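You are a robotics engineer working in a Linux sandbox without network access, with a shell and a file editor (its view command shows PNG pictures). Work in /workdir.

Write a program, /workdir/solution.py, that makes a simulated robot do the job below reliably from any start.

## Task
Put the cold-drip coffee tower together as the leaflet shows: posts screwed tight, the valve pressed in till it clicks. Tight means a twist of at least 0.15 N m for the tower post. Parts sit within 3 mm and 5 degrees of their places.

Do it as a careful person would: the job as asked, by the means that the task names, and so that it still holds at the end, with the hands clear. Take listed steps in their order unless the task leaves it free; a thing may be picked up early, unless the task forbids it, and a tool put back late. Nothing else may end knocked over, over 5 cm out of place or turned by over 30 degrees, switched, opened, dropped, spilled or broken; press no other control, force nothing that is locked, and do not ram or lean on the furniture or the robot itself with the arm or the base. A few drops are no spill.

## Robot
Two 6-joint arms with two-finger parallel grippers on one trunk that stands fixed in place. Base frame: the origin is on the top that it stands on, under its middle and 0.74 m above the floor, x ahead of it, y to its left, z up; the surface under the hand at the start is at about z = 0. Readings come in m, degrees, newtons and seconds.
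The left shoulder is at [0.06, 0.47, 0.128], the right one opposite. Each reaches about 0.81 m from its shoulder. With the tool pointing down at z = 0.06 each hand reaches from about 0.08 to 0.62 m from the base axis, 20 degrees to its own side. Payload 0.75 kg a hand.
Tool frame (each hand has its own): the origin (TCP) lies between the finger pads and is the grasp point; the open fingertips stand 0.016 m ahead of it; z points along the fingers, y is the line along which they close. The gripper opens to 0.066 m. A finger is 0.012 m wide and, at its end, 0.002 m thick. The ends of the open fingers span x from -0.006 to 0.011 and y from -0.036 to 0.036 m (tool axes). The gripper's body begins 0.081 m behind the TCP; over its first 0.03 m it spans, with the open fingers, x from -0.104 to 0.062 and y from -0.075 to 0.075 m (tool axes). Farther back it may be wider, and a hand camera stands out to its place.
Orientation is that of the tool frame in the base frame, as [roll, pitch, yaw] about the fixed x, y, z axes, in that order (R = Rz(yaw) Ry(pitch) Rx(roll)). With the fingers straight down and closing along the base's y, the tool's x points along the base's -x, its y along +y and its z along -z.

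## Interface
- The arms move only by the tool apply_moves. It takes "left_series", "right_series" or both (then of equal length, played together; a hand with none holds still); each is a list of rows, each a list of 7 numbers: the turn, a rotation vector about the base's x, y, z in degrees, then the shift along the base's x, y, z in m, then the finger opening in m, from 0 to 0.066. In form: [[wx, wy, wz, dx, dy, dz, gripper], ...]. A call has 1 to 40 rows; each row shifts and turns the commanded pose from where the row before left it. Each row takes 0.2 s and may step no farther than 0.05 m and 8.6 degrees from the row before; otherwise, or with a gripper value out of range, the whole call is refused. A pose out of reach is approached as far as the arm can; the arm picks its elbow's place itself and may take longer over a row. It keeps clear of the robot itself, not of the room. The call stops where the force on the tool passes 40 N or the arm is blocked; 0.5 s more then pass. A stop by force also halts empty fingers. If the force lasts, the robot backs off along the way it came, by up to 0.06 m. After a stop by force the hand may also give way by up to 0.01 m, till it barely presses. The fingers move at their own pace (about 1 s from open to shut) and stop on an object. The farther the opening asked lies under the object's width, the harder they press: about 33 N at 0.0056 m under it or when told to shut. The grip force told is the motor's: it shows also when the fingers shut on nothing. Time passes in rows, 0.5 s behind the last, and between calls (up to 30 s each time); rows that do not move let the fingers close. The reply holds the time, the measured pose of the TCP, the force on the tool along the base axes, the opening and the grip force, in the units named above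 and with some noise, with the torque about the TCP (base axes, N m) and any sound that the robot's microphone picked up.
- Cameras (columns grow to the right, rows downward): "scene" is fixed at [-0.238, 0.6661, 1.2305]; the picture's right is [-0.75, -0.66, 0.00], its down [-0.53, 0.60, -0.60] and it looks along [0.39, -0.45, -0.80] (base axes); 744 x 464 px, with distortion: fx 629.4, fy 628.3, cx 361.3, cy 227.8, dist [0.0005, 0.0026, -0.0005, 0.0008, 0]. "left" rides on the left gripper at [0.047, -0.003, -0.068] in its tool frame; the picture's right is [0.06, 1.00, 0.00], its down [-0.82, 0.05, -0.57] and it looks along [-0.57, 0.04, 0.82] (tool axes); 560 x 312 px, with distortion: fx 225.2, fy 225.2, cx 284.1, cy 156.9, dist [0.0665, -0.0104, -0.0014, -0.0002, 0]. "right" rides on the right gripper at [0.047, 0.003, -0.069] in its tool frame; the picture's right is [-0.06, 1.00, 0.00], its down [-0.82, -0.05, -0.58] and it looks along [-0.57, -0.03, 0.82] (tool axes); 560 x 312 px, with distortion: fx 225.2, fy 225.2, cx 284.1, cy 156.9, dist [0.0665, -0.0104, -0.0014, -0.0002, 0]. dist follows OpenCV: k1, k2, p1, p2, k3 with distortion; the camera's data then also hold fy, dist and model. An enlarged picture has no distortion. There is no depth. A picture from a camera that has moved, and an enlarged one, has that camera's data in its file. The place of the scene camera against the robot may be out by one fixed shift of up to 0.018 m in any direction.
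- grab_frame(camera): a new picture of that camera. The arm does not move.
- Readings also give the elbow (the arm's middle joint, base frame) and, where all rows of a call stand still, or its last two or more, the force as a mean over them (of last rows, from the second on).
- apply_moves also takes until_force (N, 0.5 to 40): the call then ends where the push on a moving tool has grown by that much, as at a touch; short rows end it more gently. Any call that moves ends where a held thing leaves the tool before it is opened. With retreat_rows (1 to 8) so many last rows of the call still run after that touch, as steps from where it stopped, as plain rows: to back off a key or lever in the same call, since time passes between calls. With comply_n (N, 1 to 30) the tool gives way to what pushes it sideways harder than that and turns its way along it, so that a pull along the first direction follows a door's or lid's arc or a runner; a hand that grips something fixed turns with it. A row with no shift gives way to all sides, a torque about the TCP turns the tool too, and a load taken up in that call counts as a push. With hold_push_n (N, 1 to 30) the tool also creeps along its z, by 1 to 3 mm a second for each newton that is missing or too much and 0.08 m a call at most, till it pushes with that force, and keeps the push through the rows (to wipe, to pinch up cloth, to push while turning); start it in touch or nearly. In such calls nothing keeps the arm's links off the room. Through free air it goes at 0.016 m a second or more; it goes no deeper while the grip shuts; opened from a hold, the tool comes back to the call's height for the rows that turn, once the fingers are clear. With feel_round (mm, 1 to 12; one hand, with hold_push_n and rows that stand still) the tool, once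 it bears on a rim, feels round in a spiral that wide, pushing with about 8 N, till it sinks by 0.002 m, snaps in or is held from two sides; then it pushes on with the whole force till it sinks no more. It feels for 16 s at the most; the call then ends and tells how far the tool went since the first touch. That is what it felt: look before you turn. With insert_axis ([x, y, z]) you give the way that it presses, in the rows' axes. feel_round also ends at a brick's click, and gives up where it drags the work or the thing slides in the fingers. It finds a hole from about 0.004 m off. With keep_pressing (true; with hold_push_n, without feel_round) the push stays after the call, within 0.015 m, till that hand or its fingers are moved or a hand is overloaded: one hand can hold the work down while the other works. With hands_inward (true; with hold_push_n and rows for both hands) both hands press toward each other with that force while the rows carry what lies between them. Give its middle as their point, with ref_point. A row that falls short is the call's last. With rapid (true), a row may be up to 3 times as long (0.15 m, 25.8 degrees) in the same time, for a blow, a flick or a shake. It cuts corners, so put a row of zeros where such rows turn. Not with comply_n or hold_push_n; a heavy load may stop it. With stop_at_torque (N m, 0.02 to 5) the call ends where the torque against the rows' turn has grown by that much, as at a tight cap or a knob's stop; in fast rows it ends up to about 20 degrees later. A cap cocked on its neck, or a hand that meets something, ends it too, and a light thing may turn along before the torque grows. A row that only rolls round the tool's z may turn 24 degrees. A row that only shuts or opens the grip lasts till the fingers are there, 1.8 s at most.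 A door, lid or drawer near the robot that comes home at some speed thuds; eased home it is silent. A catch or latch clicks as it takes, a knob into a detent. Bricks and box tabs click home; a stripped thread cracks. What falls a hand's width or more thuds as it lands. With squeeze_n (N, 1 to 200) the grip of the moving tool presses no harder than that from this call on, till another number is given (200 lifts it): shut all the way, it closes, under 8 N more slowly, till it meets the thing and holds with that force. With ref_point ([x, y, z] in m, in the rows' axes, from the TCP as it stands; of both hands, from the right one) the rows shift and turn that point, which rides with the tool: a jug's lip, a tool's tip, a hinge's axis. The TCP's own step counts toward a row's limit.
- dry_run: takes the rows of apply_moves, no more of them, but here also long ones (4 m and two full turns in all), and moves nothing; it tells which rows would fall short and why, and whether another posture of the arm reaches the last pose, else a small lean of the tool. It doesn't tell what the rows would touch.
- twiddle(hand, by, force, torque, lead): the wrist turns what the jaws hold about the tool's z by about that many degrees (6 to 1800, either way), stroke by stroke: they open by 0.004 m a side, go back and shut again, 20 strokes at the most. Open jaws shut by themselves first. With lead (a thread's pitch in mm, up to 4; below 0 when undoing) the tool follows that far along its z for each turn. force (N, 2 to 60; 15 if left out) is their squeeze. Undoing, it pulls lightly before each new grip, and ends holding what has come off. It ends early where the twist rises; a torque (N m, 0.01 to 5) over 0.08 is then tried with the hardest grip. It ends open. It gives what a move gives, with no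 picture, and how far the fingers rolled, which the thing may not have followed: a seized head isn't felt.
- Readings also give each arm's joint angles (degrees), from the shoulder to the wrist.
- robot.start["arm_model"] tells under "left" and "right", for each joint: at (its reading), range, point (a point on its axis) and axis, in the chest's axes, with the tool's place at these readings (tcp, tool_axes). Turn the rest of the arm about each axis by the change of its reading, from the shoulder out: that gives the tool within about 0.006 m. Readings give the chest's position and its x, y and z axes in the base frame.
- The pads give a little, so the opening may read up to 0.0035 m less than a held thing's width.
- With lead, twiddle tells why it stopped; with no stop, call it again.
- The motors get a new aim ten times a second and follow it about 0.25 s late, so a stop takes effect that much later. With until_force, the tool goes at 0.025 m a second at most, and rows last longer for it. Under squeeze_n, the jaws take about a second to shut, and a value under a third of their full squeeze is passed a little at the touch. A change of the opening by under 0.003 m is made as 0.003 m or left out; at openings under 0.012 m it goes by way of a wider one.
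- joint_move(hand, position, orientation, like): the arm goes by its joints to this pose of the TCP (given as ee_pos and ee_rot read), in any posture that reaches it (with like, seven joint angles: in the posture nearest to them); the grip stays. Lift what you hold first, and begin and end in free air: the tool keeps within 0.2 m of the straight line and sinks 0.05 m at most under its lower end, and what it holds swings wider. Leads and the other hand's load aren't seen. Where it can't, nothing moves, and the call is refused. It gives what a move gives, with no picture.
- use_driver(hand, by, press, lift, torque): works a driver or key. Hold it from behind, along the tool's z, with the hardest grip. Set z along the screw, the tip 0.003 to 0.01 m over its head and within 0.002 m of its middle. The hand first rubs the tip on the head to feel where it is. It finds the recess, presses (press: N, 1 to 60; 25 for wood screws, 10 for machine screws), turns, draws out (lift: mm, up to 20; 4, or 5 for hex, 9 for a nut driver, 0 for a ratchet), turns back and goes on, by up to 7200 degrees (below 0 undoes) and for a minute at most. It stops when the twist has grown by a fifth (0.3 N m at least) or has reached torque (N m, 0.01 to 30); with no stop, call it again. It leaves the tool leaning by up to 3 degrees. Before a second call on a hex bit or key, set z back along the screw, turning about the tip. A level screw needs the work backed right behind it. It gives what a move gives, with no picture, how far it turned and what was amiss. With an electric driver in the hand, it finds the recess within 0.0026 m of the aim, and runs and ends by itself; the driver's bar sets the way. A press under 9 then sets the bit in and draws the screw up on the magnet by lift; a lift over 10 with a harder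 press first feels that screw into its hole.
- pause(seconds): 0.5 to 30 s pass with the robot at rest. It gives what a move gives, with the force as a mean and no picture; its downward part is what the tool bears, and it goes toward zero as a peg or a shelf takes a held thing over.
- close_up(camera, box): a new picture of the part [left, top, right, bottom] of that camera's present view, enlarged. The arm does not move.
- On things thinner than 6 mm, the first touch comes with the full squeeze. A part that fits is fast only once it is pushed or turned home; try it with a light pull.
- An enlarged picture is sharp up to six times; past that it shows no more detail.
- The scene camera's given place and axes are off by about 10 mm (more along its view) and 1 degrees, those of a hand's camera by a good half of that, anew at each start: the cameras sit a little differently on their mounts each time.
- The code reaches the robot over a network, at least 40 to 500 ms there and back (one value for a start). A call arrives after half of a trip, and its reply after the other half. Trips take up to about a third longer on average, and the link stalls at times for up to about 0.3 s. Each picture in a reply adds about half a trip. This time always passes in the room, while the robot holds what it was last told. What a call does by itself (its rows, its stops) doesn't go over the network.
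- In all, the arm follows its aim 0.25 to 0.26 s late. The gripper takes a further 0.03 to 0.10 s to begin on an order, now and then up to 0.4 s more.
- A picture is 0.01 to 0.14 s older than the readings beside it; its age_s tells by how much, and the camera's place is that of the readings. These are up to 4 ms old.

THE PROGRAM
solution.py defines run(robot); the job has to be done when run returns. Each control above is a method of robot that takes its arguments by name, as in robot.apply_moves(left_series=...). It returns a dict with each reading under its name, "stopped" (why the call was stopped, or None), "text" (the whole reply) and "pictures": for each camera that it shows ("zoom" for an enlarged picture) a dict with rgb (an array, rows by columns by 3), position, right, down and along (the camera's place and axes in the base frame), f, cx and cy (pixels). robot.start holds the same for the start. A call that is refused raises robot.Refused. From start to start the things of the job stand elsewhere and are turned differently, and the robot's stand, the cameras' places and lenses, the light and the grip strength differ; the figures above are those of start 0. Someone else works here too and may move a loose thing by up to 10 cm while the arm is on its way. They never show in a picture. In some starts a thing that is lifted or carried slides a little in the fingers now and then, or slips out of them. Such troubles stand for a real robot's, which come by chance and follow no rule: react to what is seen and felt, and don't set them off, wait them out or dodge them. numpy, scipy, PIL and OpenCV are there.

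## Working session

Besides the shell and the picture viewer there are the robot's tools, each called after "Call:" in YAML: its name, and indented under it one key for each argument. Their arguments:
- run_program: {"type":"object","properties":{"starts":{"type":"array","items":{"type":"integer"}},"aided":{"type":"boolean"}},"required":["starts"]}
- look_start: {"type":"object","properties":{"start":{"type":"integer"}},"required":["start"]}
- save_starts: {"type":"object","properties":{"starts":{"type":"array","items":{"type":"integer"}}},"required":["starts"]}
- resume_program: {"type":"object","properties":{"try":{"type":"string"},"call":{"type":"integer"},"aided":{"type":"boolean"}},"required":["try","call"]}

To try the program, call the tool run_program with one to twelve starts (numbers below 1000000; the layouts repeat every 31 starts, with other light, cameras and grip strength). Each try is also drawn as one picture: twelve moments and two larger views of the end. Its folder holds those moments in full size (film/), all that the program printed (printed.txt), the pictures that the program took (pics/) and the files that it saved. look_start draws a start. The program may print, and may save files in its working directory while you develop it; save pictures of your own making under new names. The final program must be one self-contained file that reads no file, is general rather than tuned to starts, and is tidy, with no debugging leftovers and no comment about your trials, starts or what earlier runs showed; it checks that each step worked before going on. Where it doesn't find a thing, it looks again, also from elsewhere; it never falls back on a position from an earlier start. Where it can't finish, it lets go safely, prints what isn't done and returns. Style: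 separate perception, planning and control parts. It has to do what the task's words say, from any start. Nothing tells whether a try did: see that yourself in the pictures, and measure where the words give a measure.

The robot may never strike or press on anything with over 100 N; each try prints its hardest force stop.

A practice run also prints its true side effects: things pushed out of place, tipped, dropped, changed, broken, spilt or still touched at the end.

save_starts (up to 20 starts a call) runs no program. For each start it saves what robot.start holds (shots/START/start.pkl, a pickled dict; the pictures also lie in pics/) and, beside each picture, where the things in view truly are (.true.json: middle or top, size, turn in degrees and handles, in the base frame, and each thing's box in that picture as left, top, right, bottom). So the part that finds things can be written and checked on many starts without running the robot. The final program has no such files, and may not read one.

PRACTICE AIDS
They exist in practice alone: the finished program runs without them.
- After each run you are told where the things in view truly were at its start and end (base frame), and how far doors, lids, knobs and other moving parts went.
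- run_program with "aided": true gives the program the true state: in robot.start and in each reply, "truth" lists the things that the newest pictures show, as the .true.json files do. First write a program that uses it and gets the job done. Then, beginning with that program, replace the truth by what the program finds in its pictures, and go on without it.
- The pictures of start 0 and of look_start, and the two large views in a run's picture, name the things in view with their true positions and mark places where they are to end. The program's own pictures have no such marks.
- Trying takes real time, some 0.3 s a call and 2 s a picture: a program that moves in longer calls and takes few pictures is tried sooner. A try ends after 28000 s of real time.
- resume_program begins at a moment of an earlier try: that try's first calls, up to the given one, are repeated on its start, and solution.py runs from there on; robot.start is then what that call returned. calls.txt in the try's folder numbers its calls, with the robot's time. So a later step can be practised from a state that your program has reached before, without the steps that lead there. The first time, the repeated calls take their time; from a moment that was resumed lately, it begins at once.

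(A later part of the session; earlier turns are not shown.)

```bash
cd /workdir && cat src/35_search.py src/50_room.py src/12_parts.py; cat dev/env.py dev/sum.sh dev/hook.py
```

```text
@dataclass
class Find:
    """A place (base frame) at which a picture seems to show a shape."""
    shape: Shape
    pose: np.ndarray
    score: float
    support: float = 0.0


def on_table(shape, attitude):
    """The pose with this attitude at which the shape just touches the table, its centre over the origin."""
    x, y, _ = attitude[:3, :3] @ shape.centre
    return shift(-x, -y, -carry(attitude, shape.skin)[:, Z].min()) @ attitude


@functools.cache
def resting_tilts(shape):
    """The tilts at which a shape can rest on the table, upright first."""
    if not shape.round:
        return [0.0, np.pi] if shape in (DARK_SHELF, PALE_SHELF) else [0.0]
    profile = shape.solids[0].profile
    section = np.vstack([profile, profile * [-1, 1]])
    middle = np.array([0, np.average(shape.skin[:, Z])])
    hull = ConvexHull(section)
    tilts = {0.0}
    for (start, end), (outward, upward, _) in zip(section[hull.simplices], hull.equations):
        if outward > -1e-6 and (middle - start) @ (end - start) > 0 and (middle - end) @ (start - end) > 0:
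            tilts.add(round(abs(np.arctan2(outward, -upward)), 3))
    return sorted(tilts)


def attitudes(shape, tilts):
    """Poses on the table at these tilts, turned every way that looks different."""
    yaws = np.arange(0, 360, 20 if shape.round else 12) * DEG
    return [on_table(shape, turn(Z, yaw) @ turn(Y, tilt))
            for tilt in tilts for yaw in (yaws[:1] if shape.round and np.sin(tilt) < 0.01 else yaws)]


def in_work_area(points):
    return np.all((points[..., :2] > WORK_AREA[0]) & (points[..., :2] < WORK_AREA[1]), axis=-1)


def patches(view, camera, shape, height, count):
    """The middles of the patches of a shape's main colour, as points at that height over the table."""
    solid = next(solid for solid in shape.solids if shape.colour in solid.materials)
    level = 2 if view.size[0] > 800 else 1
    evidence = np.maximum(view.maps(level)[1:-1, 1:-1, shape.colour], 0).astype(np.float32) / 70
    size = view.focal * solid.radius / length(camera[:3, 3] * [0, 0, 1.3]) / 2 ** level
    smooth = cv2.GaussianBlur(evidence, (0, 0), max(0.3 * size, 1), borderType=cv2.BORDER_CONSTANT)
    rows, columns = np.nonzero((smooth == ndimage.maximum_filter(smooth, int(0.7 * size) + 3)) & (smooth > 0.12))
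    rays = view.rays((np.column_stack([columns, rows]) + 0.5) * 2 ** level - 0.5) @ camera[:3, :3].T
    points = camera[:3, 3] + rays * (height - camera[Z, 3]) / np.minimum(rays[:, Z:], -1e-3)
    order = np.argsort(-smooth[rows, columns])
    return solid, points[order][in_work_area(points[order])][:count]


def search(view, camera, shape, tilts, count):
    """The likeliest places of a shape that rests at one of the tilts; `camera` is the view's pose."""
    to_camera = inverse(camera)
    ways = attitudes(shape, tilts)
    solid, points = patches(view, camera, shape, min(shape.centre[Z], 0.04), count)
    reach = max(0.5 * solid.radius, 0.02)
    steps = np.linspace(-reach, reach, 11)
    grid = shift(*np.array(np.meshgrid(steps, steps)).reshape(2, -1))
    finds = []
    for point in points:
        rough = []
        for way in ways:
            pose = shift(*(point - carry(way, solid.centre[None])[0])[:2]) @ way
            template = Template(view, shape, to_camera @ pose, [])
            scores = template.score(to_camera @ grid @ pose, coarser=1)
            rough.append(Find(shape, grid[scores.argmax()] @ pose, scores.max()))
        rough.sort(key=lambda find: -find.score)
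        finds += [polished(view, camera, find) for find in rough[:3] if find.score > max(0.15, 0.7 * rough[0].score)]
    return finds


def polished(view, camera, find):
    """A rough find, moved to where it fits best."""
    shape, pose = find.shape, inverse(camera) @ find.pose
    lean = 7 * DEG if shape in (DARK_SHELF, PALE_SHELF) or tilt_of(find.pose) > 0.1 else 1 * DEG
    step = max(0.08 * min(shape.radius, 0.1), 3 * MM)
    axes = np.kron(np.eye(2), camera[:3, :3].T)
    spread = axes @ np.diag([step, step, 3 * MM + 0.6 * lean * shape.radius, lean, lean, 6 * DEG]) ** 2 @ axes.T
    for width in (1, 0.3):
        pose = best_pose(Template(view, shape, pose, []).score, pose, spread * width ** 2, draws=300)
    match = fit_edges(view, shape, pose, spread, pose, [], 2 ** view.level_for(shape, pose))
    return Find(shape, camera @ (match.pose if match else pose), find.score, match.support if match else 0.0)


def merit(view, camera, find):
    """How sure a find is, judged on the part of it that nothing else accounts for."""
    pose = inverse(camera) @ find.pose
    template = Template(view, find.shape, pose, [])
    share = template.open_share(pose)
    score = template.score(pose[None])[0] / max(share, 0.6)
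    return 0.6 * score + 0.4 * min(find.support / max(share, 0.6), 1) - 0.1 * (tilt_of(find.pose) > 0.3)


def surest(finds, shapes, enough):
    """The best find, once the listed shapes are shared out over the places where something was found."""
    centres = np.array([carry(find.pose, find.shape.centre[None])[0] for find in finds])
    sites = np.argmax(length(centres[:, None, :2] - centres[:, :2]) < 0.025, axis=1)
    margins = np.array([[(find.score - enough) * (find.shape is shape) for find in finds] for shape in shapes])
    table = np.stack([np.max(margins * (sites == site), axis=1).clip(0) for site in range(len(finds))], axis=1)
    row, site = max(zip(*linear_sum_assignment(table, maximize=True)), key=lambda pair: table[pair])
    return finds[np.argmax(margins[row] * (sites == site))] if table[row, site] > 0 else None


def identify(view, camera, shapes):
    """Finds as many of the listed shapes as the picture shows: large before small, upright before toppled."""
    missing, found = list(shapes), []
    for smallest, enough, toppled in ((0.08, 0.8, False), (0.08, 0.68, True), (0, 0.84, False), (0, 0.72, True)):
        finds = [find for shape in dict.fromkeys(missing) if shape.radius > smallest
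                 for find in search(view, camera, shape, resting_tilts(shape)[:None if toppled else 1],
                                    4 + 2 * missing.count(shape))]
        while finds:
            for find in finds:
                find.score = merit(view, camera, find)
            best = surest(finds, missing, enough)
            if best is None:
                break
            found.append(best)
            missing.remove(best.shape)
            view.claim(best.shape, inverse(camera) @ best.pose)
            finds = [find for find in finds if find.shape in missing and find is not best and find.score > 0.4]
    return found
# ======================================================================================
# PLANNING
# ======================================================================================

USABLE_RANGE = np.array([[-150, 150], [-80, 64], [30, 168], [-150, 150], [13, 121], [-167, 167]]) * DEG
FOLDED = np.array([[0, -35, 110, 0, 70, 0], [0, -52, 150, 0, 45, 0], [0, -20, 135, 0, 35, 0]]) * DEG
RAISED = np.array([[0, -35, 85, 0, 70, 0], [0, -10, 60, 0, 85, 0]]) * DEG


def strain(q):
    """How awkward postures are: zero well inside the joints' ranges, infinite outside them."""
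    margin = np.minimum(q - USABLE_RANGE[:, 0], USABLE_RANGE[:, 1] - q)
    cost = np.sum(np.maximum(1 - margin / (15 * DEG), 0) ** 2, axis=-1)
    return np.where(np.all(margin > 0, axis=-1), cost, np.inf)


def at_waist(q, waist):
    return np.append(waist, q[1:])


@functools.lru_cache(maxsize=512)
def probes(solid, spacing):
    return solid.skin(spacing)


class Room:
    """All that one arm, and what it holds, has to keep clear of."""
    FAR = 0.04
    MARGINS = np.array([15, 15, 15, 15, 15, 7, 1.5, 5, 0]) * MM     # as in `arm_shapes`, then the load

    def __init__(self, world, hand, but=(), other_arm=None, caution=1):
        self.flaws, self.hand, self.margins = world.flaws[hand], hand, caution * self.MARGINS
        other = OTHER_HAND[hand]
        links = world.links(other) if other_arm is None else world.flaws[other].links(other_arm)
        items = FIXTURES + [(LINKS[0], world.links(hand)[0])] + arm_shapes(links, world.link.opening(other))
        items += [(thing.shape, world.pose(thing)) for thing in world.placed()
                  if thing.bearer != hand and thing not in but]
        self.solids = [(solid, inverse(pose)) for shape, pose in items for solid in shape.bulk]
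        skins = [carry(pose, probes(solid, solid.radius / 3)) for shape, pose in items for solid in shape.bulk]
        self.low = np.array([skin.min(axis=0) for skin in skins])
        self.high = np.array([skin.max(axis=0) for skin in skins])

    def clearance(self, q, opening, load=None):
        """For each posture, the room to spare toward things and toward the table.

        The load is a shape and its pose in the tool's axes.
        """
        links = self.flaws.links(q)
        shapes = arm_shapes(links, opening) + ([(load[0], links[-1] @ load[1])] if load else [])
        moving = [(solid, poses, margin) for (shape, poses), margin in zip(shapes, self.margins) for solid in shape.bulk]
        things, table = np.full((2, len(q)), self.FAR)
        for solid, poses, margin in moving[3:]:
            points = probes(solid, max(5 * MM, 1.3 * margin, solid.radius / 12))
            table = np.minimum(table, (poses[:, Z, :3] @ points.T + poses[:, Z, 3:]).min(axis=1) - margin)
            centres = carry(poses, solid.centre[None])
            apart = length(np.maximum(np.maximum(self.low - centres, centres - self.high), 0)) - solid.radius - margin
            for k in np.argsort(apart.min(axis=0)):
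                rows = np.flatnonzero((apart[:, k] < things) & (things > -5 * MM))
                if len(rows):
                    things[rows] = np.minimum(things[rows], self._gap(k, poses[rows], points, margin + things[rows]) - margin)
        return things, table

    def _gap(self, k, poses, points, of_interest):
        solid, to_solid = self.solids[k]
        spots = carry(poses, points)
        outside = np.maximum(self.low[k] - spots, spots - self.high[k]).max(axis=2)
        near = outside < np.maximum(of_interest, 0)[:, None]
        gaps = np.full(near.shape, np.inf)
        gaps[near] = np.maximum(solid.distance(carry(to_solid, spots[near])), outside[near])
        return gaps.min(axis=1)

    def cost(self, tools, opening):
        """How poor each tool pose is to be at: infinite where it is out of reach or collides."""
        q = self.flaws.readings(tools)
        cost = strain(q)
        rows = np.flatnonzero(np.isfinite(cost))
        if len(rows):
            things, table = self.clearance(q[rows], opening)
            least = np.minimum(things, table)
            cost[rows] += 2 * np.maximum(1 - things / (12 * MM), 0) ** 2
            cost[rows] += np.where(least > 0, 3 * np.maximum(1 - least / (2.5 * MM), 0) ** 2, np.inf)
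        return cost


def travel_between(a, b):
    return length((a - b) * [0.5, 0.5, 0.4, 0.15, 0.2, 0.08])


def waypoints(room, start, goal):
    """Postures that a path may go through: above and behind its ends, folded up, and some at random."""
    tools = room.flaws.links(np.array([start, goal]))[-1]
    poses = [shift(z=height) @ tools for height in (0.04, 0.08, 0.13, 0.19, 0.26)]
    poses += [tools @ shift(z=-distance) for distance in (0.05, 0.11)]
    lifted = room.flaws.readings(np.concatenate(poses))
    shoulder_back = [end - np.eye(6)[SHOULDER] * angle * DEG for end in (start, goal) for angle in (10, 22, 36)]
    folded = np.array([posture + np.array([1, 0, 0, 0, 0, 1]) * (start + share * (goal - start))
                       for posture in (FOLDED[0], *RAISED) for share in (0, 0.5, 1)])
    random = np.random.default_rng(0)
    nodes = np.vstack([lifted, shoulder_back, folded])
    nodes = nodes[np.isfinite(strain(nodes))]
    nodes = np.vstack([nodes, random.choice(nodes, 30) + random.normal(0, 12 * DEG, (30, 6))])
    return np.vstack([start, goal, nodes[np.isfinite(strain(nodes))]])


def route(room, start, goal, opening, load, margin):
    """A short path of postures that keeps the margin, or near its ends as much as there is there; or None."""
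    if not np.all(np.isfinite(goal)):
        return None
    ends = room.flaws.links(np.array([start, goal]))[-1]
    at_ends = np.minimum(*room.clearance(np.array([start, goal]), opening, load)) - 1.5 * MM

    def spare(q):
        tools = room.flaws.links(q)[-1]
        away = length(tools[:, None, :3, 3] - ends[:, :3, 3]) + 0.1 * length(tools[:, None, :3, X] - ends[:, :3, X])
        needed = np.minimum(np.min(at_ends + 0.12 * np.maximum(away - 0.03, 0), axis=1), margin)
        return np.minimum(*room.clearance(q, opening, load)) - needed

    nodes = waypoints(room, start, goal)
    nodes = nodes[spare(nodes) >= 0]
    lengths = travel_between(nodes[:, None], nodes) + 0.03
    free = set()
    for _ in range(250):
        _, before = csgraph.dijkstra(lengths, indices=0, return_predecessors=True)
        path = [1]
        while path[0] > 0:
            path.insert(0, before[path[0]])
        if path[0] < 0:
            break
        for a, b in zip(path, path[1:]):
            if (a, b) not in free:
                q = np.linspace(nodes[a], nodes[b], int(lengths[a, b] / 0.014) + 2)
                if spare(q[::4]).min() < 0 or spare(q).min() < 0:
                    lengths[a, b] = lengths[b, a] = np.inf
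                    break
                free.add((a, b))
        else:
            return nodes[path[1:]]
    return None


STUDS = [(-72, 0), (72, 0), (0, 62)]
THREAD = 4 * 2 * np.pi      # 5 mm of an M8 thread


def shelf(name, wood, middle):
    body = [(sx * x, sy * y) for x, y in ((35, 28), (88, 18)) for sx in (-1, 1) for sy in (-1, 1)]
    return Shape(name, [prism(wood, body, (0, 12), rounded=5), box(wood, (-16, 16), (28, 78), (0, 12), rounded=5),
                        *middle, *(spot(PLAIN, 4.6, 12.02, at) for at in STUDS)])


def bowl(name, material, hollow):
    return Shape(name, [Lathe(material, [(0, 0), (21.3, 0), (22.8, 1.5), (22.8, 7), (29, 7), (29, 20), *hollow])])


BASE = Shape("base", [
    box(SLATE, (-95, 95), (-53, 80), (0, 24), rounded=4),
    Lathe(BRASS, [(42, 24), (45, 24), (45, 30), (42, 30), (42, 24)]),
    *(Lathe(WALNUT, [(0, 24), (11, 24), (11, 124), (4, 124, BRASS), (4, 145), (3, 146), (0, 146)], at) for at in STUDS)])
CARAFE = Shape("carafe", [Lathe(GLASS, [(0, 0), (41, 0), (41, 37.5), (27, 57), (27, 72), (25, 72), (25, 56),
                                        (39, 37), (39, 5), (0, 5)])])
FUNNEL = bowl("funnel", BLACK, [(4.5, 12.8), (4.5, 1), (0, 1)])
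DARK_SHELF = shelf("dark shelf", WALNUT, [spot(PLAIN, 20, 12.02)])
POST = Shape("post", [Lathe(BRASS, [(0, 0), (11, 0), (11, 14, WALNUT), (11, 86), (4, 86, BRASS), (4, 99),
                                    (3, 100), (0, 100)])], WALNUT)
CUP = Shape("cup", [Lathe(GLASS, [(0, 0), (17.5, 0), (19, 1.5), (19, 18), (27, 18), (27, 74), (25, 74),
                                  (25, 21.5), (17, 21.5), (17, 3), (0, 3)])])
< truncated lines 296-313 >
...elf':PALE_SHELF,'grounds cup':CUP,'filter stone':STONE,'sprinkler dish':DISH,'water flask':FLASK,'flask lid':LID,'tower post':POST,'drip valve':VALVE}
def truth_pose(t):
    s=NAMES[t['name']]; return shift(*t['centre'])@turn(Z,t['yaw']*DEG)@shift(*-s.centre)
def cam_pose(c):
    U,_,V=np.linalg.svd(np.stack([c['right'],c['down'],c['along']],1)); return frame(U@V,c['position'])
def overlay(view,items,k=2,blockers=(),gap=4):
    im=cv2.resize(view.rgb[:,:,::-1],None,fx=k,fy=k,interpolation=cv2.INTER_CUBIC) if k!=1 else view.rgb[:,:,::-1].copy()
    for it in items:
        s,T=it[:2]; col=it[2] if len(it)>2 else (255,0,255)
        e,_=visible_edges(view,s,T,[b for b in blockers if b[1] is not T],gap/k)
        for u in view.project(carry(T,e.points)): cv2.circle(im,tuple(int(round(a*8)) for a in (u+.5)*k-.5),7,col,-1,cv2.LINE_AA,3)
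    return im
def sheet(ims,cols,path='/workdir/tmp/a.png',w=None):
    if w: ims=[cv2.resize(i,(w,int(i.shape[0]*w/i.shape[1])),interpolation=cv2.INTER_AREA) for i in ims]
    H=max(i.shape[0] for i in ims); W=max(i.shape[1] for i in ims); ims=[np.pad(i,((0,H-i.shape[0]),(0,W-i.shape[1]),(0,0))) for i in ims]; ims+=[ims[0]*0]*(-len(ims)%cols)
    cv2.imwrite(path,np.vstack([np.hstack(ims[i:i+cols]) for i in range(0,len(ims),cols)]))
def label(im,t,y=14):
    cv2.putText(im,str(t),(3,y),cv2.FONT_HERSHEY_SIMPLEX,0.5,(0,0,0),3,cv2.LINE_AA); cv2.putText(im,str(t),(3,y),cv2.FONT_HERSHEY_SIMPLEX,0.5,(0,255,255),1,cv2.LINE_AA); return im
SURVEYS=sorted(glob.glob('/workdir/runs/01[01]_start*'),key=lambda r:int(r.split('start')[1]))
def zooms(run):
    L=pickle.load(open(f'/workdir/runs/{run}/log.pkl','rb')); out=[]; last=None
    for tag,r,cmd in L:
        if 'clock' in r: last=r
        if 'zoom' in r['pictures']: out.append(dict(tag=tag,pic=r['pictures']['zoom'],reading=last,truth=r.get('truth')))
    return out
def bright(rgb,g=0.55): return (255*(rgb/255.)**g).astype(np.uint8)
def tool_of(reading,hand): return frame(Rotation.from_euler('xyz',reading[hand+'_ee_rot'],degrees=True).as_matrix(),reading[hand+'_ee_pos'])
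def survey(n):
    r=[r for r in SURVEYS if r.endswith('start%d'%n)][0]; return r,pickle.load(open(r+'/log.pkl','rb'))
FLAT=np.full((64**3,len(MATERIALS)),76,np.uint8)
def survey_views(n):
    r,d=survey(n); b=pickle.load(open('/workdir/tmp/boot2.pkl','rb'))[r]
    vs=[View(mosaic([l['pic'] for l in d['log'] if l['tag']=='tile']))]+[View(l['pic']) for l in d['log'] if l['camera']!='scene']
    usual={}
    for v,(h,C,B) in zip(vs,b['views']): v.cam=C; v.hand=h; v.balance(C,usual.get(h,v.white)); usual[h]=v.white
    return vs,d,b
SHAPES={s.name:s for s in [*NAMES.values(),LEAFLET,RACK,BLOCK,TRUNK,ARM_FOOT,*LINKS,GRIPPER_BODY,*fingers(.066)]}; SHAPES['x']=finger_roots(66.)
STARTS=[0,2,4,5,6,8,10,11,16]
def crop(v,s,g,W=270):
    u=v.project(carry(g,s.skin)); c=(u.min(0)+u.max(0))/2; r=np.ptp(u,axis=0).max()*.62; k=W/(2*r); M=np.array([[k,0,-k*(c[0]-r)],[0,k,-k*(c[1]-r)]])
    return View(dict(rgb=cv2.warpAffine(v.rgb,M,(W,W),flags=cv2.INTER_CUBIC),f=v.focal*k,cx=k*v.centre[0]+M[0,2],cy=k*v.centre[1]+M[1,2]))
def rundir(r): return sorted(glob.glob(f'/workdir/runs/{r}*'))[0]
def load_state(path,link=None):
    class U(pickle.Unpickler):
        def persistent_load(s,k): return link if k=='link' else globals()[k]
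    return U(open(path,'rb')).load()
def load_pics(r):
    P=pickle.load(open(rundir(r)+'/pics.pkl','rb'))
    for p in P.values(): p['pic']['rgb']=cv2.imdecode(p['pic']['rgb'],1)
    return P
def view_of(p):
    v=View(p['pic']); v.white=p['white']; return v
def blockers_of(p,o):
    ops=[p['reading'][h+'_gripper_width'] for h in HANDS if True]; out=[]; k={'fingers':0,'finger roots':0}
    for n,T in o['blockers']:
        if n in k: out.append((fingers(ops[k[n]])[n!='fingers'],T)); k[n]+=1
        else: out.append((SHAPES[n],T))
    return out
def state_at(r,call):
    """builder saved at a call, with a link that holds the first reading from then on"""
    P=pickle.load(open(rundir(r)+'/pics.pkl','rb')); k=min(n for n in P if n>=call)
    link=Link.__new__(Link); link.reading=P[k]['reading']; link.clicks=0
    return load_state(f'{rundir(r)}/state_{call}.pkl',link)
#!/bin/bash
# sum.sh RUN : the unusual lines of each try's log
for d in /workdir/runs/$1*; do echo "== $(basename $d)"; grep -E "REPLY|takes False|RELAY|LOSE|SEARCH|search done|PRINT|PUT|Traceback|CHECK.*False|DISOWN|MOVED" $d/log.txt | grep -v -E "heard: snap|tower is built" | python3 -c "
import sys,re
for l in sys.stdin:
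    m=re.search(r'MOVED.*\[(.*?)\] -> \[(.*?)\]',l)
    if m:
        a,b=[[float(x) for x in g.split()] for g in m.groups()]
        if sum((x-y)**2 for x,y in zip(a,b))**.5<9: continue
    print(re.sub(r' \d+s \d+\]',']',re.sub(' +',' ',l.rstrip()))[:${2:-150}])
"; done
# ---------------- development hook (not part of the final program)
import pickle,time,io,os,traceback,sys
np.set_printoptions(precision=1,suppress=True,linewidth=200)
_T0=time.time(); _LOG=open('log.txt','w'); _S=dict(calls=0,clock=0,truth={},shots=0,world=None,rec=[],tcall=0,pics={})
def log(*a): print(f"[{_S['calls']} {_S['clock']:.0f}s {time.time()-_T0:.0f}]",*a,file=_LOG,flush=True)
_N={'coffee tower base':BASE,'coffee carafe':CARAFE,'carafe funnel':FUNNEL,'dark tower shelf':DARK_SHELF,'pale tower shelf':PALE_SHELF,'grounds cup':CUP,'filter stone':STONE,'sprinkler dish':DISH,'water flask':FLASK,'flask lid':LID,'tower post':POST,'drip valve':VALVE}
_call=Link.call
def _c(self,control,**k):
    t=time.time(); _S['calls']+=1
    r=_call(self,control,**k); _S['tcall']+=time.time()-t
    _S['clock']=r.get('clock',_S['clock'])
    if r.get('truth'):
        _S['truth']=r['truth']; tr=_S.setdefault('tr',{}); w=_S['world']
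        held=[t.shape for t in w.things if t.bearer in HANDS] if w else []
        for t in r['truth']:
            if 'centre' not in t: continue
            c=np.array(t['centre']); L=tr.setdefault(t['name'],[]); nmax=3 if t['name']=='tower post' else 1
            d=[length(c-x) for x in L]
            if not L or (len(L)<nmax and min(d)>.02): L.append(c); continue
            k=int(np.argmin(d))
            if nmax>1 and min(d)>.003:
                seen=[np.array(u['centre']) for u in r['truth'] if u['name']==t['name']]; free=[j for j in range(len(L)) if min(length(L[j]-x) for x in seen)>.003]
                if free: k=min(free,key=lambda j:d[j])
            if d[k]>.003:
                if _N.get(t['name']) not in held: log('MOVED',t['name'],L[k]*1000,'->',c*1000,'tilt',t.get('tilt'),'yaw',t.get('yaw'))
                L[k]=c
    extra=[l for l in r['text'].split('\n') if l and not l.startswith(('clock','left','right','chest'))] if control!='close_up' else []
    if 'out of reach' in r['text']: extra=[r['text'][:400]]
    if r['stopped'] or extra: log('   REPLY',control,r['stopped'],extra)
    return r
Link.call=_c
_cmd=Arm.command
def _cm(self,aims,**o):
    try: _cmd(self,aims,**o)
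    finally:
        r=self.link.reading; h=self.hand
        _S['rec'].append(dict(call=_S['calls'],hand=h,aim=self.aim.copy(),q=self.q.copy(),sides=self.sides.copy(),rows=len(aims),grip=self.grip,opening=self.opening,force=r[h+'_force'],torque=r[h+'_ft_torque'],gf=r[h+'_grasp_force'],corr=self.lag.correction.copy()))
Arm.command=_cm
def _terr(w,t):
    c=carry(w.pose(t),t.shape.centre[None])[0]; e=[(length(c-u['centre']),u) for u in _S['truth'] if _N.get(u['name']) is t.shape]
    if not e: return ''
    u=min(e,key=lambda x:x[0])[1]; return f"err{(c-u['centre'])*1000} tilt {tilt_of(w.pose(t))/DEG:.1f}/{u['tilt']}"
_ms=match_shape
def match_shape(*a):
    m=_ms(*a); _S['match']=m; _S['args']=a; return m
_ob=World._observe
def _o(self,shot,thing):
    _S['match']=None; _S['misfit']=None; v=_ob(self,shot,thing); m=_S['match']
    if m is not None and shot.n in _S['pics']:
        a=_S['args']; _S['pics'][shot.n]['obs'].append(dict(shape=a[1].name,guess=a[2],spread=a[3],blockers=[(s.name,T) for s,T in a[4]],pose=m.pose,verdict=v,held=thing.bearer in HANDS,support=m.support))
    if m is not None: shot.__dict__.setdefault('notes',[]).append((thing.shape,m.pose,v,f"{thing.shape.name[:6]}:{ {True:'Y',False:'N',None:'?'}[v]} {m.support:.2f}/{m.share:.2f}"+(f"/{_S['misfit']:.0f}" if _S['misfit'] is not None else '')))
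    return v
World._observe=_o
_add=Estimate.add
def _a(self,s,limit):
    r=_add(self,s,limit); _S['misfit']=s.misfit; return r
Estimate.add=_a
def _draw(w,shot):
    notes=shot.__dict__.get('notes',[]); v=shot.view; k=1 if v.size[0]>700 else 1.5
    im=cv2.resize(v.rgb[:,:,::-1],None,fx=k,fy=k,interpolation=cv2.INTER_CUBIC)
    for s,T,ok,_ in notes:
        e,_=visible_edges(v,s,T,[],6)
        for u in v.project(carry(T,e.points)): cv2.circle(im,tuple(int(round(a*8)) for a in (u+.5)*k-.5),6,{True:(0,255,0),False:(0,0,255),None:(255,0,255)}[ok],-1,cv2.LINE_AA,3)
    cv2.imwrite(f"v{shot.n:03d}_{shot.name}.jpg",im)
_sh=World._shot
def _s(self,name,pic):
    s=_sh(self,name,pic); s.n=_S['calls']; _S['world']=self
    _S['pics'][s.n]=dict(name=name,pic={**pic,'rgb':cv2.imencode('.png',pic['rgb'])[1]},white=s.view.white,reading={k:v for k,v in self.link.reading.items() if k!='pictures'},truth=_S['truth'],obs=[])
    return s
World._shot=_s
_rv=World.review
def _r(self,shot,first=()):
    n=len(shot.__dict__.get('notes',[])); t=time.time(); v=_rv(self,shot,first)
    log('   shot',shot.name,f'f{shot.view.focal:.0f} {time.time()-t:.1f}s',', '.join(x[3] for x in shot.__dict__.get('notes',[])[n:]),'|',*[_terr(self,t) for t in list(first)[:1]]); _draw(self,shot); return v
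World.review=_r
_of=World.observe_fingers
def _f(self,shot):
    _S['misfit']=None; v=_of(self,shot); m=_S['match']; log('   fingers',v,m and round(m.support,2),_S['misfit'] and round(_S['misfit'])); return v
World.observe_fingers=_f
def _wrap(cls,name,after=None,before=None):
    f=getattr(cls,name)
    def g(self,*a,**k):
        if before: before(self,*a,**k)
        r=f(self,*a,**k)
        if after: after(self,r,*a,**k)
        return r
    setattr(cls,name,g)
def _things(w):
    for t in w.things: log('     ',t.shape.name,carry(w.pose(t),t.shape.centre[None])[0]*1000 if w.root(t).known else 'LOST',_terr(w,t) if w.root(t).known else '')
_wrap(World,'find',lambda w,r,*a,**k:log('find; lost:',[t.shape.name for t in w.lost()]))
_wrap(World,'disown',before=lambda w,t:log('DISOWN',t.shape.name))
def _tb(): return [(*t['centre'][:2],t['yaw']) for t in _S['truth'] if t['name']=='coffee tower base']
def _gl(h,r,tool,speed=0,free=True):
    e=nudge_between(tool,h.tool); R=h.world.link.reading; log('      glide','' if free else 'touch',e[:3]*1000,e[3:]/DEG,'F',R[h.name+'_force'],'T',R[h.name+'_ft_torque'],'z %.1f'%(h.tool[2,3]*1000))
_wrap(Hand,'glide',_gl)
_wrap(Hand,'travel',lambda h,r,q,*a:log('      travel',h.name,q/DEG,'err',(tool_pose(h.name,h.arm.q)-tool_pose(h.name,q))[:3,3]*1000))
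_wrap(Hand,'take',lambda h,r,t,g:log('  taken, opening',h.arm.opening),lambda h,t,g:log('  take',h.name,t.shape.name,g.pinch.height,g.pinch.at,'lean',g.lean,'yaw',g.yaw))
def _ins(h,r,*a):
    e=nudge_between(inverse(h.grasp.tool)@shift(*h.grasp.point),h.held.local@shift(*h.grasp.point),h.held.shape.round); log('  in hand',e[:3]*1000,e[3:]/DEG)
_wrap(Hand,'inspect',_ins)
_wrap(Hand,'lower',lambda h,r,g,*a:log('  lowered to %.1f'%(h.height_over(g)*1000)))
_wrap(Hand,'swing',lambda h,r,ax,a:log('      swing %.0f twist %.3f'%(a/DEG,h.arm.twist),'base',_tb(),'F',h.world.link.reading[h.name+'_force'],'off',(inverse(ax)@h.tool@shift(z=.008))[:3,3]*1000))
_wrap(Hand,'screw',before=lambda h,p,k,*a:log('  screw',h.name,'entry',k.entry.lean,'pinch',k.grasp.pinch.height,'lean',k.grasp.lean,'back %.0f sweep %.0f'%(k.back/DEG,k.sweep/DEG)))
_wrap(Hand,'press',before=lambda h,t,p,T:log('  press',h.name,'slant %.0f'%(180-tilt_of(T)/DEG)))
_wrap(Builder,'screw',before=lambda b,t,*a:save_state(b,'screw'))
_wrap(Builder,'press',before=lambda b,t:save_state(b,'press'))
_wrap(Arm,'set_grip',lambda a,r,o,**k:log('      grip',round(o*1000,1),'->',a.opening*1000,a.link.reading[a.hand+'_grasp_force']))
class _P(pickle.Pickler):
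    def persistent_id(s,o):
        if isinstance(o,Link): return 'link'
        if isinstance(o,(type,Shape)):
            for k,v in globals().items():
                if v is o and (isinstance(o,Shape) or o.__module__==Link.__module__): return k
def save_state(b,tag):
    buf=io.BytesIO(); _P(buf).dump(b); open(f"state_{_S['calls']}.pkl",'wb').write(buf.getvalue()); log('STATE',tag)
def load_state(path,link):
    class U(pickle.Unpickler):
        def persistent_load(s,k): return link if k=='link' else globals()[k]
    _S['calls']=int(path.split('_')[-1][:-4]); return U(io.BytesIO(path_bytes(path))).load()
def path_bytes(p): return open(p,'rb').read()
def _sv(b,r,*a):
    w=b.world; _S['truth']=w.link.robot.start.get('truth',[]); _things(w)
    for h in HANDS: log(h,'offsets',w.flaws[h].offsets.value/DEG,'foot',w.flaws[h].foot.unknown.value*1000,'cam',w.cameras[h].unknown.value*1000)
_wrap(Scout,'survey',_sv)
_wrap(Builder,'recover',before=lambda b,step:save_state(b,'recover'))
_wrap(Scout,'search',lambda s,r:log('search done; missing',[t.shape.name for t in s.missing()]) if _S.pop('srch',0) else 0,lambda s:(log('SEARCH',[t.shape.name for t in s.missing()]),_S.update(srch=1)) if s.missing() else 0)
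_wrap(World,'lose',before=lambda w,t:log('LOSE',t.shape.name))
def _ck(b,r,t,seat,*a):
    e=nudge_between(seat.pose(b.world),b.world.pose(t),t.shape.round) if t.known else np.zeros(6); log('  CHECK',t.shape.name,r,e[:3]*1000,e[3:]/DEG)
_wrap(Builder,'check',_ck)
_wrap(Arm,'strain_toward',lambda a,r,q:log('      strain',(tool_pose(a.hand,a.q)-tool_pose(a.hand,q))[:3,3]*1000,a.link.reading[a.hand+'_force']))
def _tk(seat,r,w,t,drop=0):
    e=nudge_between(seat.pose(w),w.pose(t),t.shape.round); log('   takes',r,e[:3]*1000,e[3:]/DEG,'drop',drop)
_wrap(Seat,'takes',_tk)
_wrap(Dispatcher,'errand',lambda d,e,*a:log('  errand %.1f'%e.cost,e.hand,e.grasp.lean,'direct' if e.seat.support else f'RELAY {e.seat.local[:2,3]}'))
_wrap(Hand,'look_on',lambda h,r,t,s:log('  LOOKED ON',_terr(h.world,t),'support',_terr(h.world,s)),lambda h,t,s:log('  look on',_terr(h.world,t)))
_wrap(Hand,'put_down',before=lambda h,r:log('  PUT DOWN',r.local[:2,3]*1000))
_print=print
def print(*a,**k):
    if 'file' not in k: _print(f"[{_S['calls']}]",*a); log('PRINT',*a); e=sys.exc_info()[1]; e is not None and not isinstance(e,Trouble) and log(traceback.format_exc())
    else: _print(*a,**k)
_wrap(Builder,'install',before=lambda b,step:save_state(b,f'step {STEPS.index(step)} {step.shape.name}'))
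_run=run
def run(robot):
    try: (globals().get('dev_run') or _run)(robot)
    except Exception: log(traceback.format_exc()); print(traceback.format_exc()[-700:])
    finally:
        pickle.dump(_S['rec'],open('rec.pkl','wb')); pickle.dump(_S['pics'],open('pics.pkl','wb')); print(f"real {time.time()-_T0:.0f}s, in calls {_S['tcall']:.0f}s, calls {_S['calls']}, cwd {os.getcwd()}")
```

```bash
cd /workdir && tail -17 src/12_parts.py; cat src/52_views.py; ls runs/024_start5/*.pkl | tr '\n' ' '; grep -n "valve" runs/024_start5/log.txt | head -30 | cut -c1-220
```

```text
POST = Shape("post", [Lathe(BRASS, [(0, 0), (11, 0), (11, 14, WALNUT), (11, 86), (4, 86, BRASS), (4, 99),
                                    (3, 100), (0, 100)])], WALNUT)
CUP = Shape("cup", [Lathe(GLASS, [(0, 0), (17.5, 0), (19, 1.5), (19, 18), (27, 18), (27, 74), (25, 74),
                                  (25, 21.5), (17, 21.5), (17, 3), (0, 3)])])
STONE = Shape("filter stone", [Lathe(CLAY, [(0, 0), (23, 0), (23, 5), (3, 5, PLAIN), (3, 30), (6, 30, STEEL),
                                            (6, 43), (0, 43)])])
DISH = bowl("sprinkler dish", STEEL, [(0, 12)])
PALE_SHELF = shelf("pale shelf", MAPLE, [spot(BRASS, 27, 12.02), spot(PLAIN, 12.8, 12.04)])
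VALVE = Shape("valve", [Lathe(BRASS, [(0, 0), (2, 0), (5, 8), (5, 12), (11.3, 12), (12.5, 13.2), (12.5, 24), (24, 24),
                                      (24, 40), (16.8, 40), (16.8, 29), (0, 29)])])
FLASK = Shape("flask", [Lathe(GLASS, [(0, 0), (15, 0), (15.8, 0.8), (15.8, 11), (37.5, 11), (38, 11.5), (38, 49.5),
                                      (27, 64.5), (27, 80), (25, 80), (25, 64), (36, 49), (36, 13), (13.5, 13),
                                      (13.5, 2), (0, 2)])])
LID = Shape("lid", [Lathe(WALNUT, [(0, 0), (20, 0), (22.8, 3), (22.8, 8), (28, 8), (28, 12.2), (27.2, 13),
                                   (9, 13, BRASS), (9, 27.2), (7.7, 28.5), (0, 28.5)])])


EYE = shift(0.047, 0, -0.068) @ turn(Y, -21 * DEG)      # looks just past the fingertips


def bearing(hand, point):
    x, y = point[:2] - SHOULDERS[hand][:2]
    return np.arctan2(y, x)


def viewpoint(room, target, distance, steepness, blockers, seen_from):
    """A posture from which the hand's camera has a free view of the target, unlike the postures given."""
    choices = itertools.product((-50, -25, 0, 25, 50), (-23, -8, 7, 22), (-55, 0, 55), (1, 1.25))
    aside, steeper, roll, farther = np.array(list(choices)).T
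    eyes = (shift(*target) @ turn(Z, bearing(room.hand, target) + aside * DEG)
            @ turn(Y, (90 + steepness + steeper) * DEG) @ turn(Z, roll * DEG) @ shift(z=-distance * farther))
    q = room.flaws.readings(eyes @ inverse(EYE))
    cost = strain(q) + 3 * (farther - 1) + (steeper / 30) ** 2 + 0.002 * (np.abs(aside) + np.abs(roll))
    for earlier in seen_from:
        cost += 3 * np.exp(-np.nan_to_num(length((q - earlier) * [2, 1, 1, 1, 1, 0.6]) / (45 * DEG)) ** 2)
    for k in np.flatnonzero(np.isfinite(cost)):
        around = target + 0.025 * np.array([[0, 0, 0], [1, 0, 0], [-1, 0, 0], [0, 1, 0], [0, -1, 0]]) - eyes[k, :3, 3]
        cost[k] += 4 * hidden(around, [(shape, shift(*-eyes[k, :3, 3]) @ pose) for shape, pose in blockers]).mean()
    for k in np.argsort(cost)[:np.isfinite(cost).sum()]:
        if np.min(room.clearance(q[k:k + 1], FULLY_OPEN)) >= Room.FAR:
            return q[k]
    return None


def parking(hand, eye, points, weights):
    """Folded postures, those first in which the arm hides least of the points from the eye."""
    outward = 1 if hand == "left" else -1
    postures = np.array([at_waist(q, outward * waist * DEG) for q in FOLDED[1:] for waist in range(-15, 121, 15)])
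    joints = np.stack([link_poses(hand, postures)[k][:, :3, 3] for k in (SHOULDER, ELBOW, WRIST_PITCH, -1)], axis=1)
    spine = np.linspace(joints[:, :-1], joints[:, 1:], 6, axis=1).reshape(len(postures), -1, 3) - eye
    missed_by = np.sum(spine ** 2, axis=2)[..., None] - (spine @ unit(points - eye).T) ** 2
    covered = (missed_by < 0.055 ** 2).any(axis=1) @ weights / weights.sum()
    return postures[np.argsort(covered + 0.005 * np.abs(postures[:, WAIST]))]
runs/024_start5/pics.pkl runs/024_start5/rec.pkl runs/024_start5/state_142.pkl runs/024_start5/state_175.pkl runs/024_start5/state_241.pkl runs/024_start5/state_273.pkl runs/024_start5/state_33.pkl runs/024_start5/state_342.pkl runs/024_start5/state_372.pkl runs/024_start5/state_445.pkl runs/024_start5/state_478.pkl runs/024_start5/state_515.pkl runs/024_start5/state_542.pkl runs/024_start5/state_575.pkl runs/024_start5/state_581.pkl runs/024_start5/state_585.pkl runs/024_start5/state_589.pkl runs/024_start5/state_593.pkl runs/024_start5/state_597.pkl runs/024_start5/state_601.pkl runs/024_start5/state_605.pkl runs/024_start5/state_66.pkl runs/024_start5/state_96.pkl 4:[10 43s 101]    shot left f231 0.6s base:Y 0.89/0.82/34, post:Y 0.87/1.00/7, post:Y 0.91/1.00/10, post:Y 0.89/0.71/14, valve:Y 0.81/1.00/1, sprink:Y 0.85/1.00/3, lid:Y 0.68/1.00/7, carafe:Y 0.79/1.00/25, flask:? 0.43/0
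7:[12 48s 104]    shot left f231 0.5s base:Y 0.80/1.00/1, post:Y 1.00/0.38/2, post:Y 0.87/1.00/6, post:Y 0.93/0.99/0, valve:Y 0.78/1.00/2, funnel:Y 0.79/0.55/2, sprink:Y 0.97/0.77/1, lid:Y 0.77/1.00/5, carafe:Y 0.93/1.00
23:[23 78s 122]    shot right f231 0.7s base:Y 0.94/0.88/15, pale s:Y 0.95/1.00/11, post:Y 0.95/1.00/6, valve:Y 0.91/0.48/9, funnel:Y 0.90/1.00/0, carafe:Y 0.93/0.41/1, flask:Y 0.89/0.33/8, cup:Y 0.75/0.56/29 | err[18.8 
29:[27 90s 130]    shot right f231 0.2s base:Y 0.95/0.95/4, pale s:Y 0.89/0.49/2, post:Y 0.96/0.89/2, post:? 0.88/0.22, valve:Y 0.91/1.00/2, sprink:Y 0.90/0.53/2, lid:Y 0.85/0.54/4, carafe:Y 0.90/1.00/18, flask:Y 0.84/0.
35:[31 99s 135]    shot right f231 0.2s base:Y 0.92/0.58/6, pale s:Y 0.82/1.00/4, post:Y 0.90/0.93/2, post:Y 0.96/1.00/0, post:Y 0.91/1.00/1, filter:Y 0.94/1.00/10, valve:Y 0.94/1.00/7, sprink:Y 0.92/1.00/3, lid:Y 0.95/1
54:[33 104s 148]       valve [ 421.7 -192.8   14.9] err[17.7 -1.8 -0.1] tilt 48.0/48
88:[55 152s 180]    shot scene f2406 0.7s base:Y 0.61/0.44/6, carafe:? 0.94/0.17, post:? 0.90/0.15, valve:? 0.73/0.23, lid:Y 0.82/1.00/11, cup:Y 0.84/0.57/18 | err[17.1 -1.7  0.5] tilt 0.3/0
145:[96 204s 226]    shot scene f3716 0.2s base:Y 0.74/0.31/1, post:Y 0.84/0.41/2, post:Y 0.87/0.66/3, valve:Y 0.79/0.38/4, sprink:? 0.83/0.23, lid:Y 0.75/1.00/2, carafe:? 0.89/0.08 | err[16.2 -2.5  1.5] tilt 0.1/0
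171:[112 230s 246]    shot scene f2152 0.4s base:? 0.43/0.18, dark s:? 0.87/0.19, post:Y 0.93/0.76/3, valve:Y 0.85/1.00/1, sprink:Y 0.98/0.47/1, lid:Y 0.69/0.61/5, flask:Y 0.80/0.34/22, cup:Y 0.81/1.00/6 | err[18.7 -1.9 
193:[128 253s 270]    shot scene f2186 0.3s base:? 0.47/0.19, dark s:? 0.87/0.20, post:Y 0.93/0.74/2, valve:Y 0.84/1.00/4, sprink:Y 0.89/0.49/0, lid:Y 0.69/0.64/3, flask:Y 0.82/0.32/10, cup:Y 0.83/1.00/2 | err[17.2 -3.  
210:[142 268s 283]    shot scene f3716 0.2s base:? 0.63/0.08, post:Y 0.92/0.74/9, valve:Y 0.85/0.78/1, sprink:Y 0.94/0.43/2, lid:Y 0.76/1.00/2 | err[16.9 -1.9  0.4] tilt 0.1/0
243:[163 307s 309]    shot scene f1767 0.3s base:Y 0.65/0.66/1, post:Y 0.96/0.59/5, dark s:Y 0.85/0.92/3, post:Y 0.95/0.78/1, post:Y 0.93/1.00/1, valve:Y 0.81/1.00/3, funnel:? 0.84/0.15, sprink:Y 0.98/0.86/0, lid:Y 0.72/
258:[175 319s 322]    shot scene f3716 0.2s post:Y 0.89/1.00/6, dark s:Y 0.76/0.32/4, post:Y 0.95/1.00/4, post:Y 0.92/0.59/4, valve:Y 0.90/0.94/2, sprink:Y 0.95/0.87/1, lid:Y 0.73/1.00/2 | err[16.9 -2.8 -0.1] tilt 0.1/0
330:[241 421s 410]    shot scene f3716 0.2s post:Y 0.90/0.91/6, dark s:Y 0.79/0.36/7, post:Y 0.94/1.00/2, post:Y 0.92/0.63/4, valve:Y 0.90/0.94/1, sprink:Y 0.94/0.90/1, lid:Y 0.73/1.00/2 | err[16.7 -2.6 -0.6] tilt 0.2/0
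339:[244 430s 416]    shot right f558 0.1s post:Y 0.92/1.00/1, valve:Y 0.88/0.27/2, sprink:Y 0.93/0.86/1 | err[16.9 -2.   0. ] tilt 0.0/0
352:[255 444s 424]    shot right f388 0.2s post:Y 0.87/0.88/3, valve:Y 0.91/0.39/6, sprink:Y 1.00/0.26/0 | err[16.1 -1.8 -0. ] tilt 0.4/1
360:[260 454s 433]    shot scene f2386 0.3s base:Y 0.66/0.64/1, post:Y 0.81/0.90/2, dark s:Y 0.77/0.74/4, post:? 0.96/0.13, valve:Y 0.84/0.58/2, funnel:? 0.82/0.14, sprink:Y 0.89/0.60/0, lid:Y 0.76/1.00/3, carafe:? 0.82/
376:[273 470s 451]    shot scene f3669 0.3s post:Y 0.79/1.00/5, base:Y 0.75/0.31/5, dark s:Y 0.63/0.71/5, post:? 0.94/0.17, valve:Y 0.83/0.84/1, funnel:? 0.68/0.15, sprink:Y 0.94/0.73/1, lid:Y 0.77/0.81/2, carafe:? 0.83/
452:[342 582s 549]    shot scene f3673 0.2s post:? 0.86/0.09, base:? 0.63/0.21, dark s:Y 0.73/0.40/3, post:? 0.94/0.16, valve:Y 0.82/0.71/1, funnel:? 0.69/0.07, lid:Y 0.78/0.81/2, carafe:? 0.80/0.13 | err[16.1 -1.9  0.4]
481:[361 617s 573]    shot scene f2170 0.3s base:Y 0.66/0.61/6, post:Y 0.90/0.65/17, dark s:Y 0.78/0.73/3, post:Y 0.84/0.91/1, post:Y 0.93/0.40/1, valve:Y 0.81/1.00/2, funnel:? 0.76/0.14, sprink:Y 0.95/0.76/1, lid:Y 0.75
599:[459 766s 710]    shot right f400 0.3s cup:Y 0.95/0.97/0, base:? 0.98/0.12, dark s:Y 0.76/0.46/1, post:Y 0.94/0.40/2, post:Y 0.74/0.91/1, valve:Y 0.85/0.92/1, sprink:Y 0.86/1.00/1 | err[17.1 -2.3 -0.1] tilt 0.5/1
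605:[463 771s 717]    shot scene f3673 0.3s dark s:Y 0.55/0.69/7, cup:Y 0.93/0.73/7, base:? 0.72/0.21, post:Y 0.84/0.91/9, post:Y 0.86/0.91/3, post:Y 0.76/0.31/3, valve:Y 0.86/1.00/1, funnel:? 0.70/0.15, sprink:Y 0.92/0.
623:[478 787s 733]    shot scene f3716 0.4s cup:Y 0.93/0.68/4, base:? 0.70/0.12, dark s:N 0.53/0.66, post:Y 0.85/0.91/2, post:Y 0.83/0.91/0, post:Y 0.82/0.51/1, valve:Y 0.86/1.00/1, funnel:? 0.70/0.15, sprink:Y 0.93/0.77
650:[495 815s 754]    shot scene f3720 0.4s filter:Y 0.85/0.86/42, cup:Y 0.91/0.48/4, base:? 0.78/0.06, dark s:Y 0.57/0.55/11, post:Y 0.84/0.91/3, post:Y 0.81/0.90/4, post:Y 0.89/0.26/5, valve:Y 0.86/1.00/1, funnel:? 0.7
673:[515 838s 775]    shot scene f3716 0.7s filter:N 0.54/0.74, base:? 0.69/0.15, dark s:N 0.55/0.63, post:Y 0.86/0.91/1, post:Y 0.83/0.90/1, post:Y 0.80/0.32/4, valve:Y 0.86/1.00/1, funnel:? 0.70/0.14, sprink:Y 0.93/0.7
681:[518 845s 779]    shot right f531 0.1s sprink:Y 0.97/1.00/2, valve:Y 0.98/0.30/3 | err[17.  -2.4  0.1] tilt 0.0/0
690:[525 855s 788]    shot right f409 0.1s sprink:Y 0.99/0.95/0, valve:? 0.95/0.17 | err[17.  -1.8  0.6] tilt 0.2/0
699:[531 864s 797]    shot scene f3720 0.4s sprink:Y 0.88/0.70/2, cup:Y 0.94/0.50/2, base:? 0.73/0.07, dark s:Y 0.56/0.49/11, post:Y 0.84/0.91/3, post:Y 0.87/0.90/3, filter:N 0.52/0.68, valve:Y 0.87/1.00/1, funnel:? 0.74
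713:[542 875s 808]    shot scene f3720 0.4s sprink:Y 0.85/0.90/0, dark s:Y 0.65/0.39/11, post:Y 0.84/0.91/1, post:Y 0.91/0.74/1, filter:? 0.40/0.55, valve:Y 0.86/1.00/1, funnel:? 0.51/0.08, lid:Y 0.76/1.00/3, cup:? 0.97/
742:[561 909s 832]    shot scene f1694 0.4s base:Y 0.57/0.33/3, pale s:Y 0.92/0.39/5, dark s:Y 0.82/0.29/2, post:Y 0.86/0.79/9, filter:? 0.44/0.21, valve:Y 0.83/1.00/3, sprink:Y 0.75/0.43/1, lid:Y 0.73/0.99/4, carafe:? 0
```

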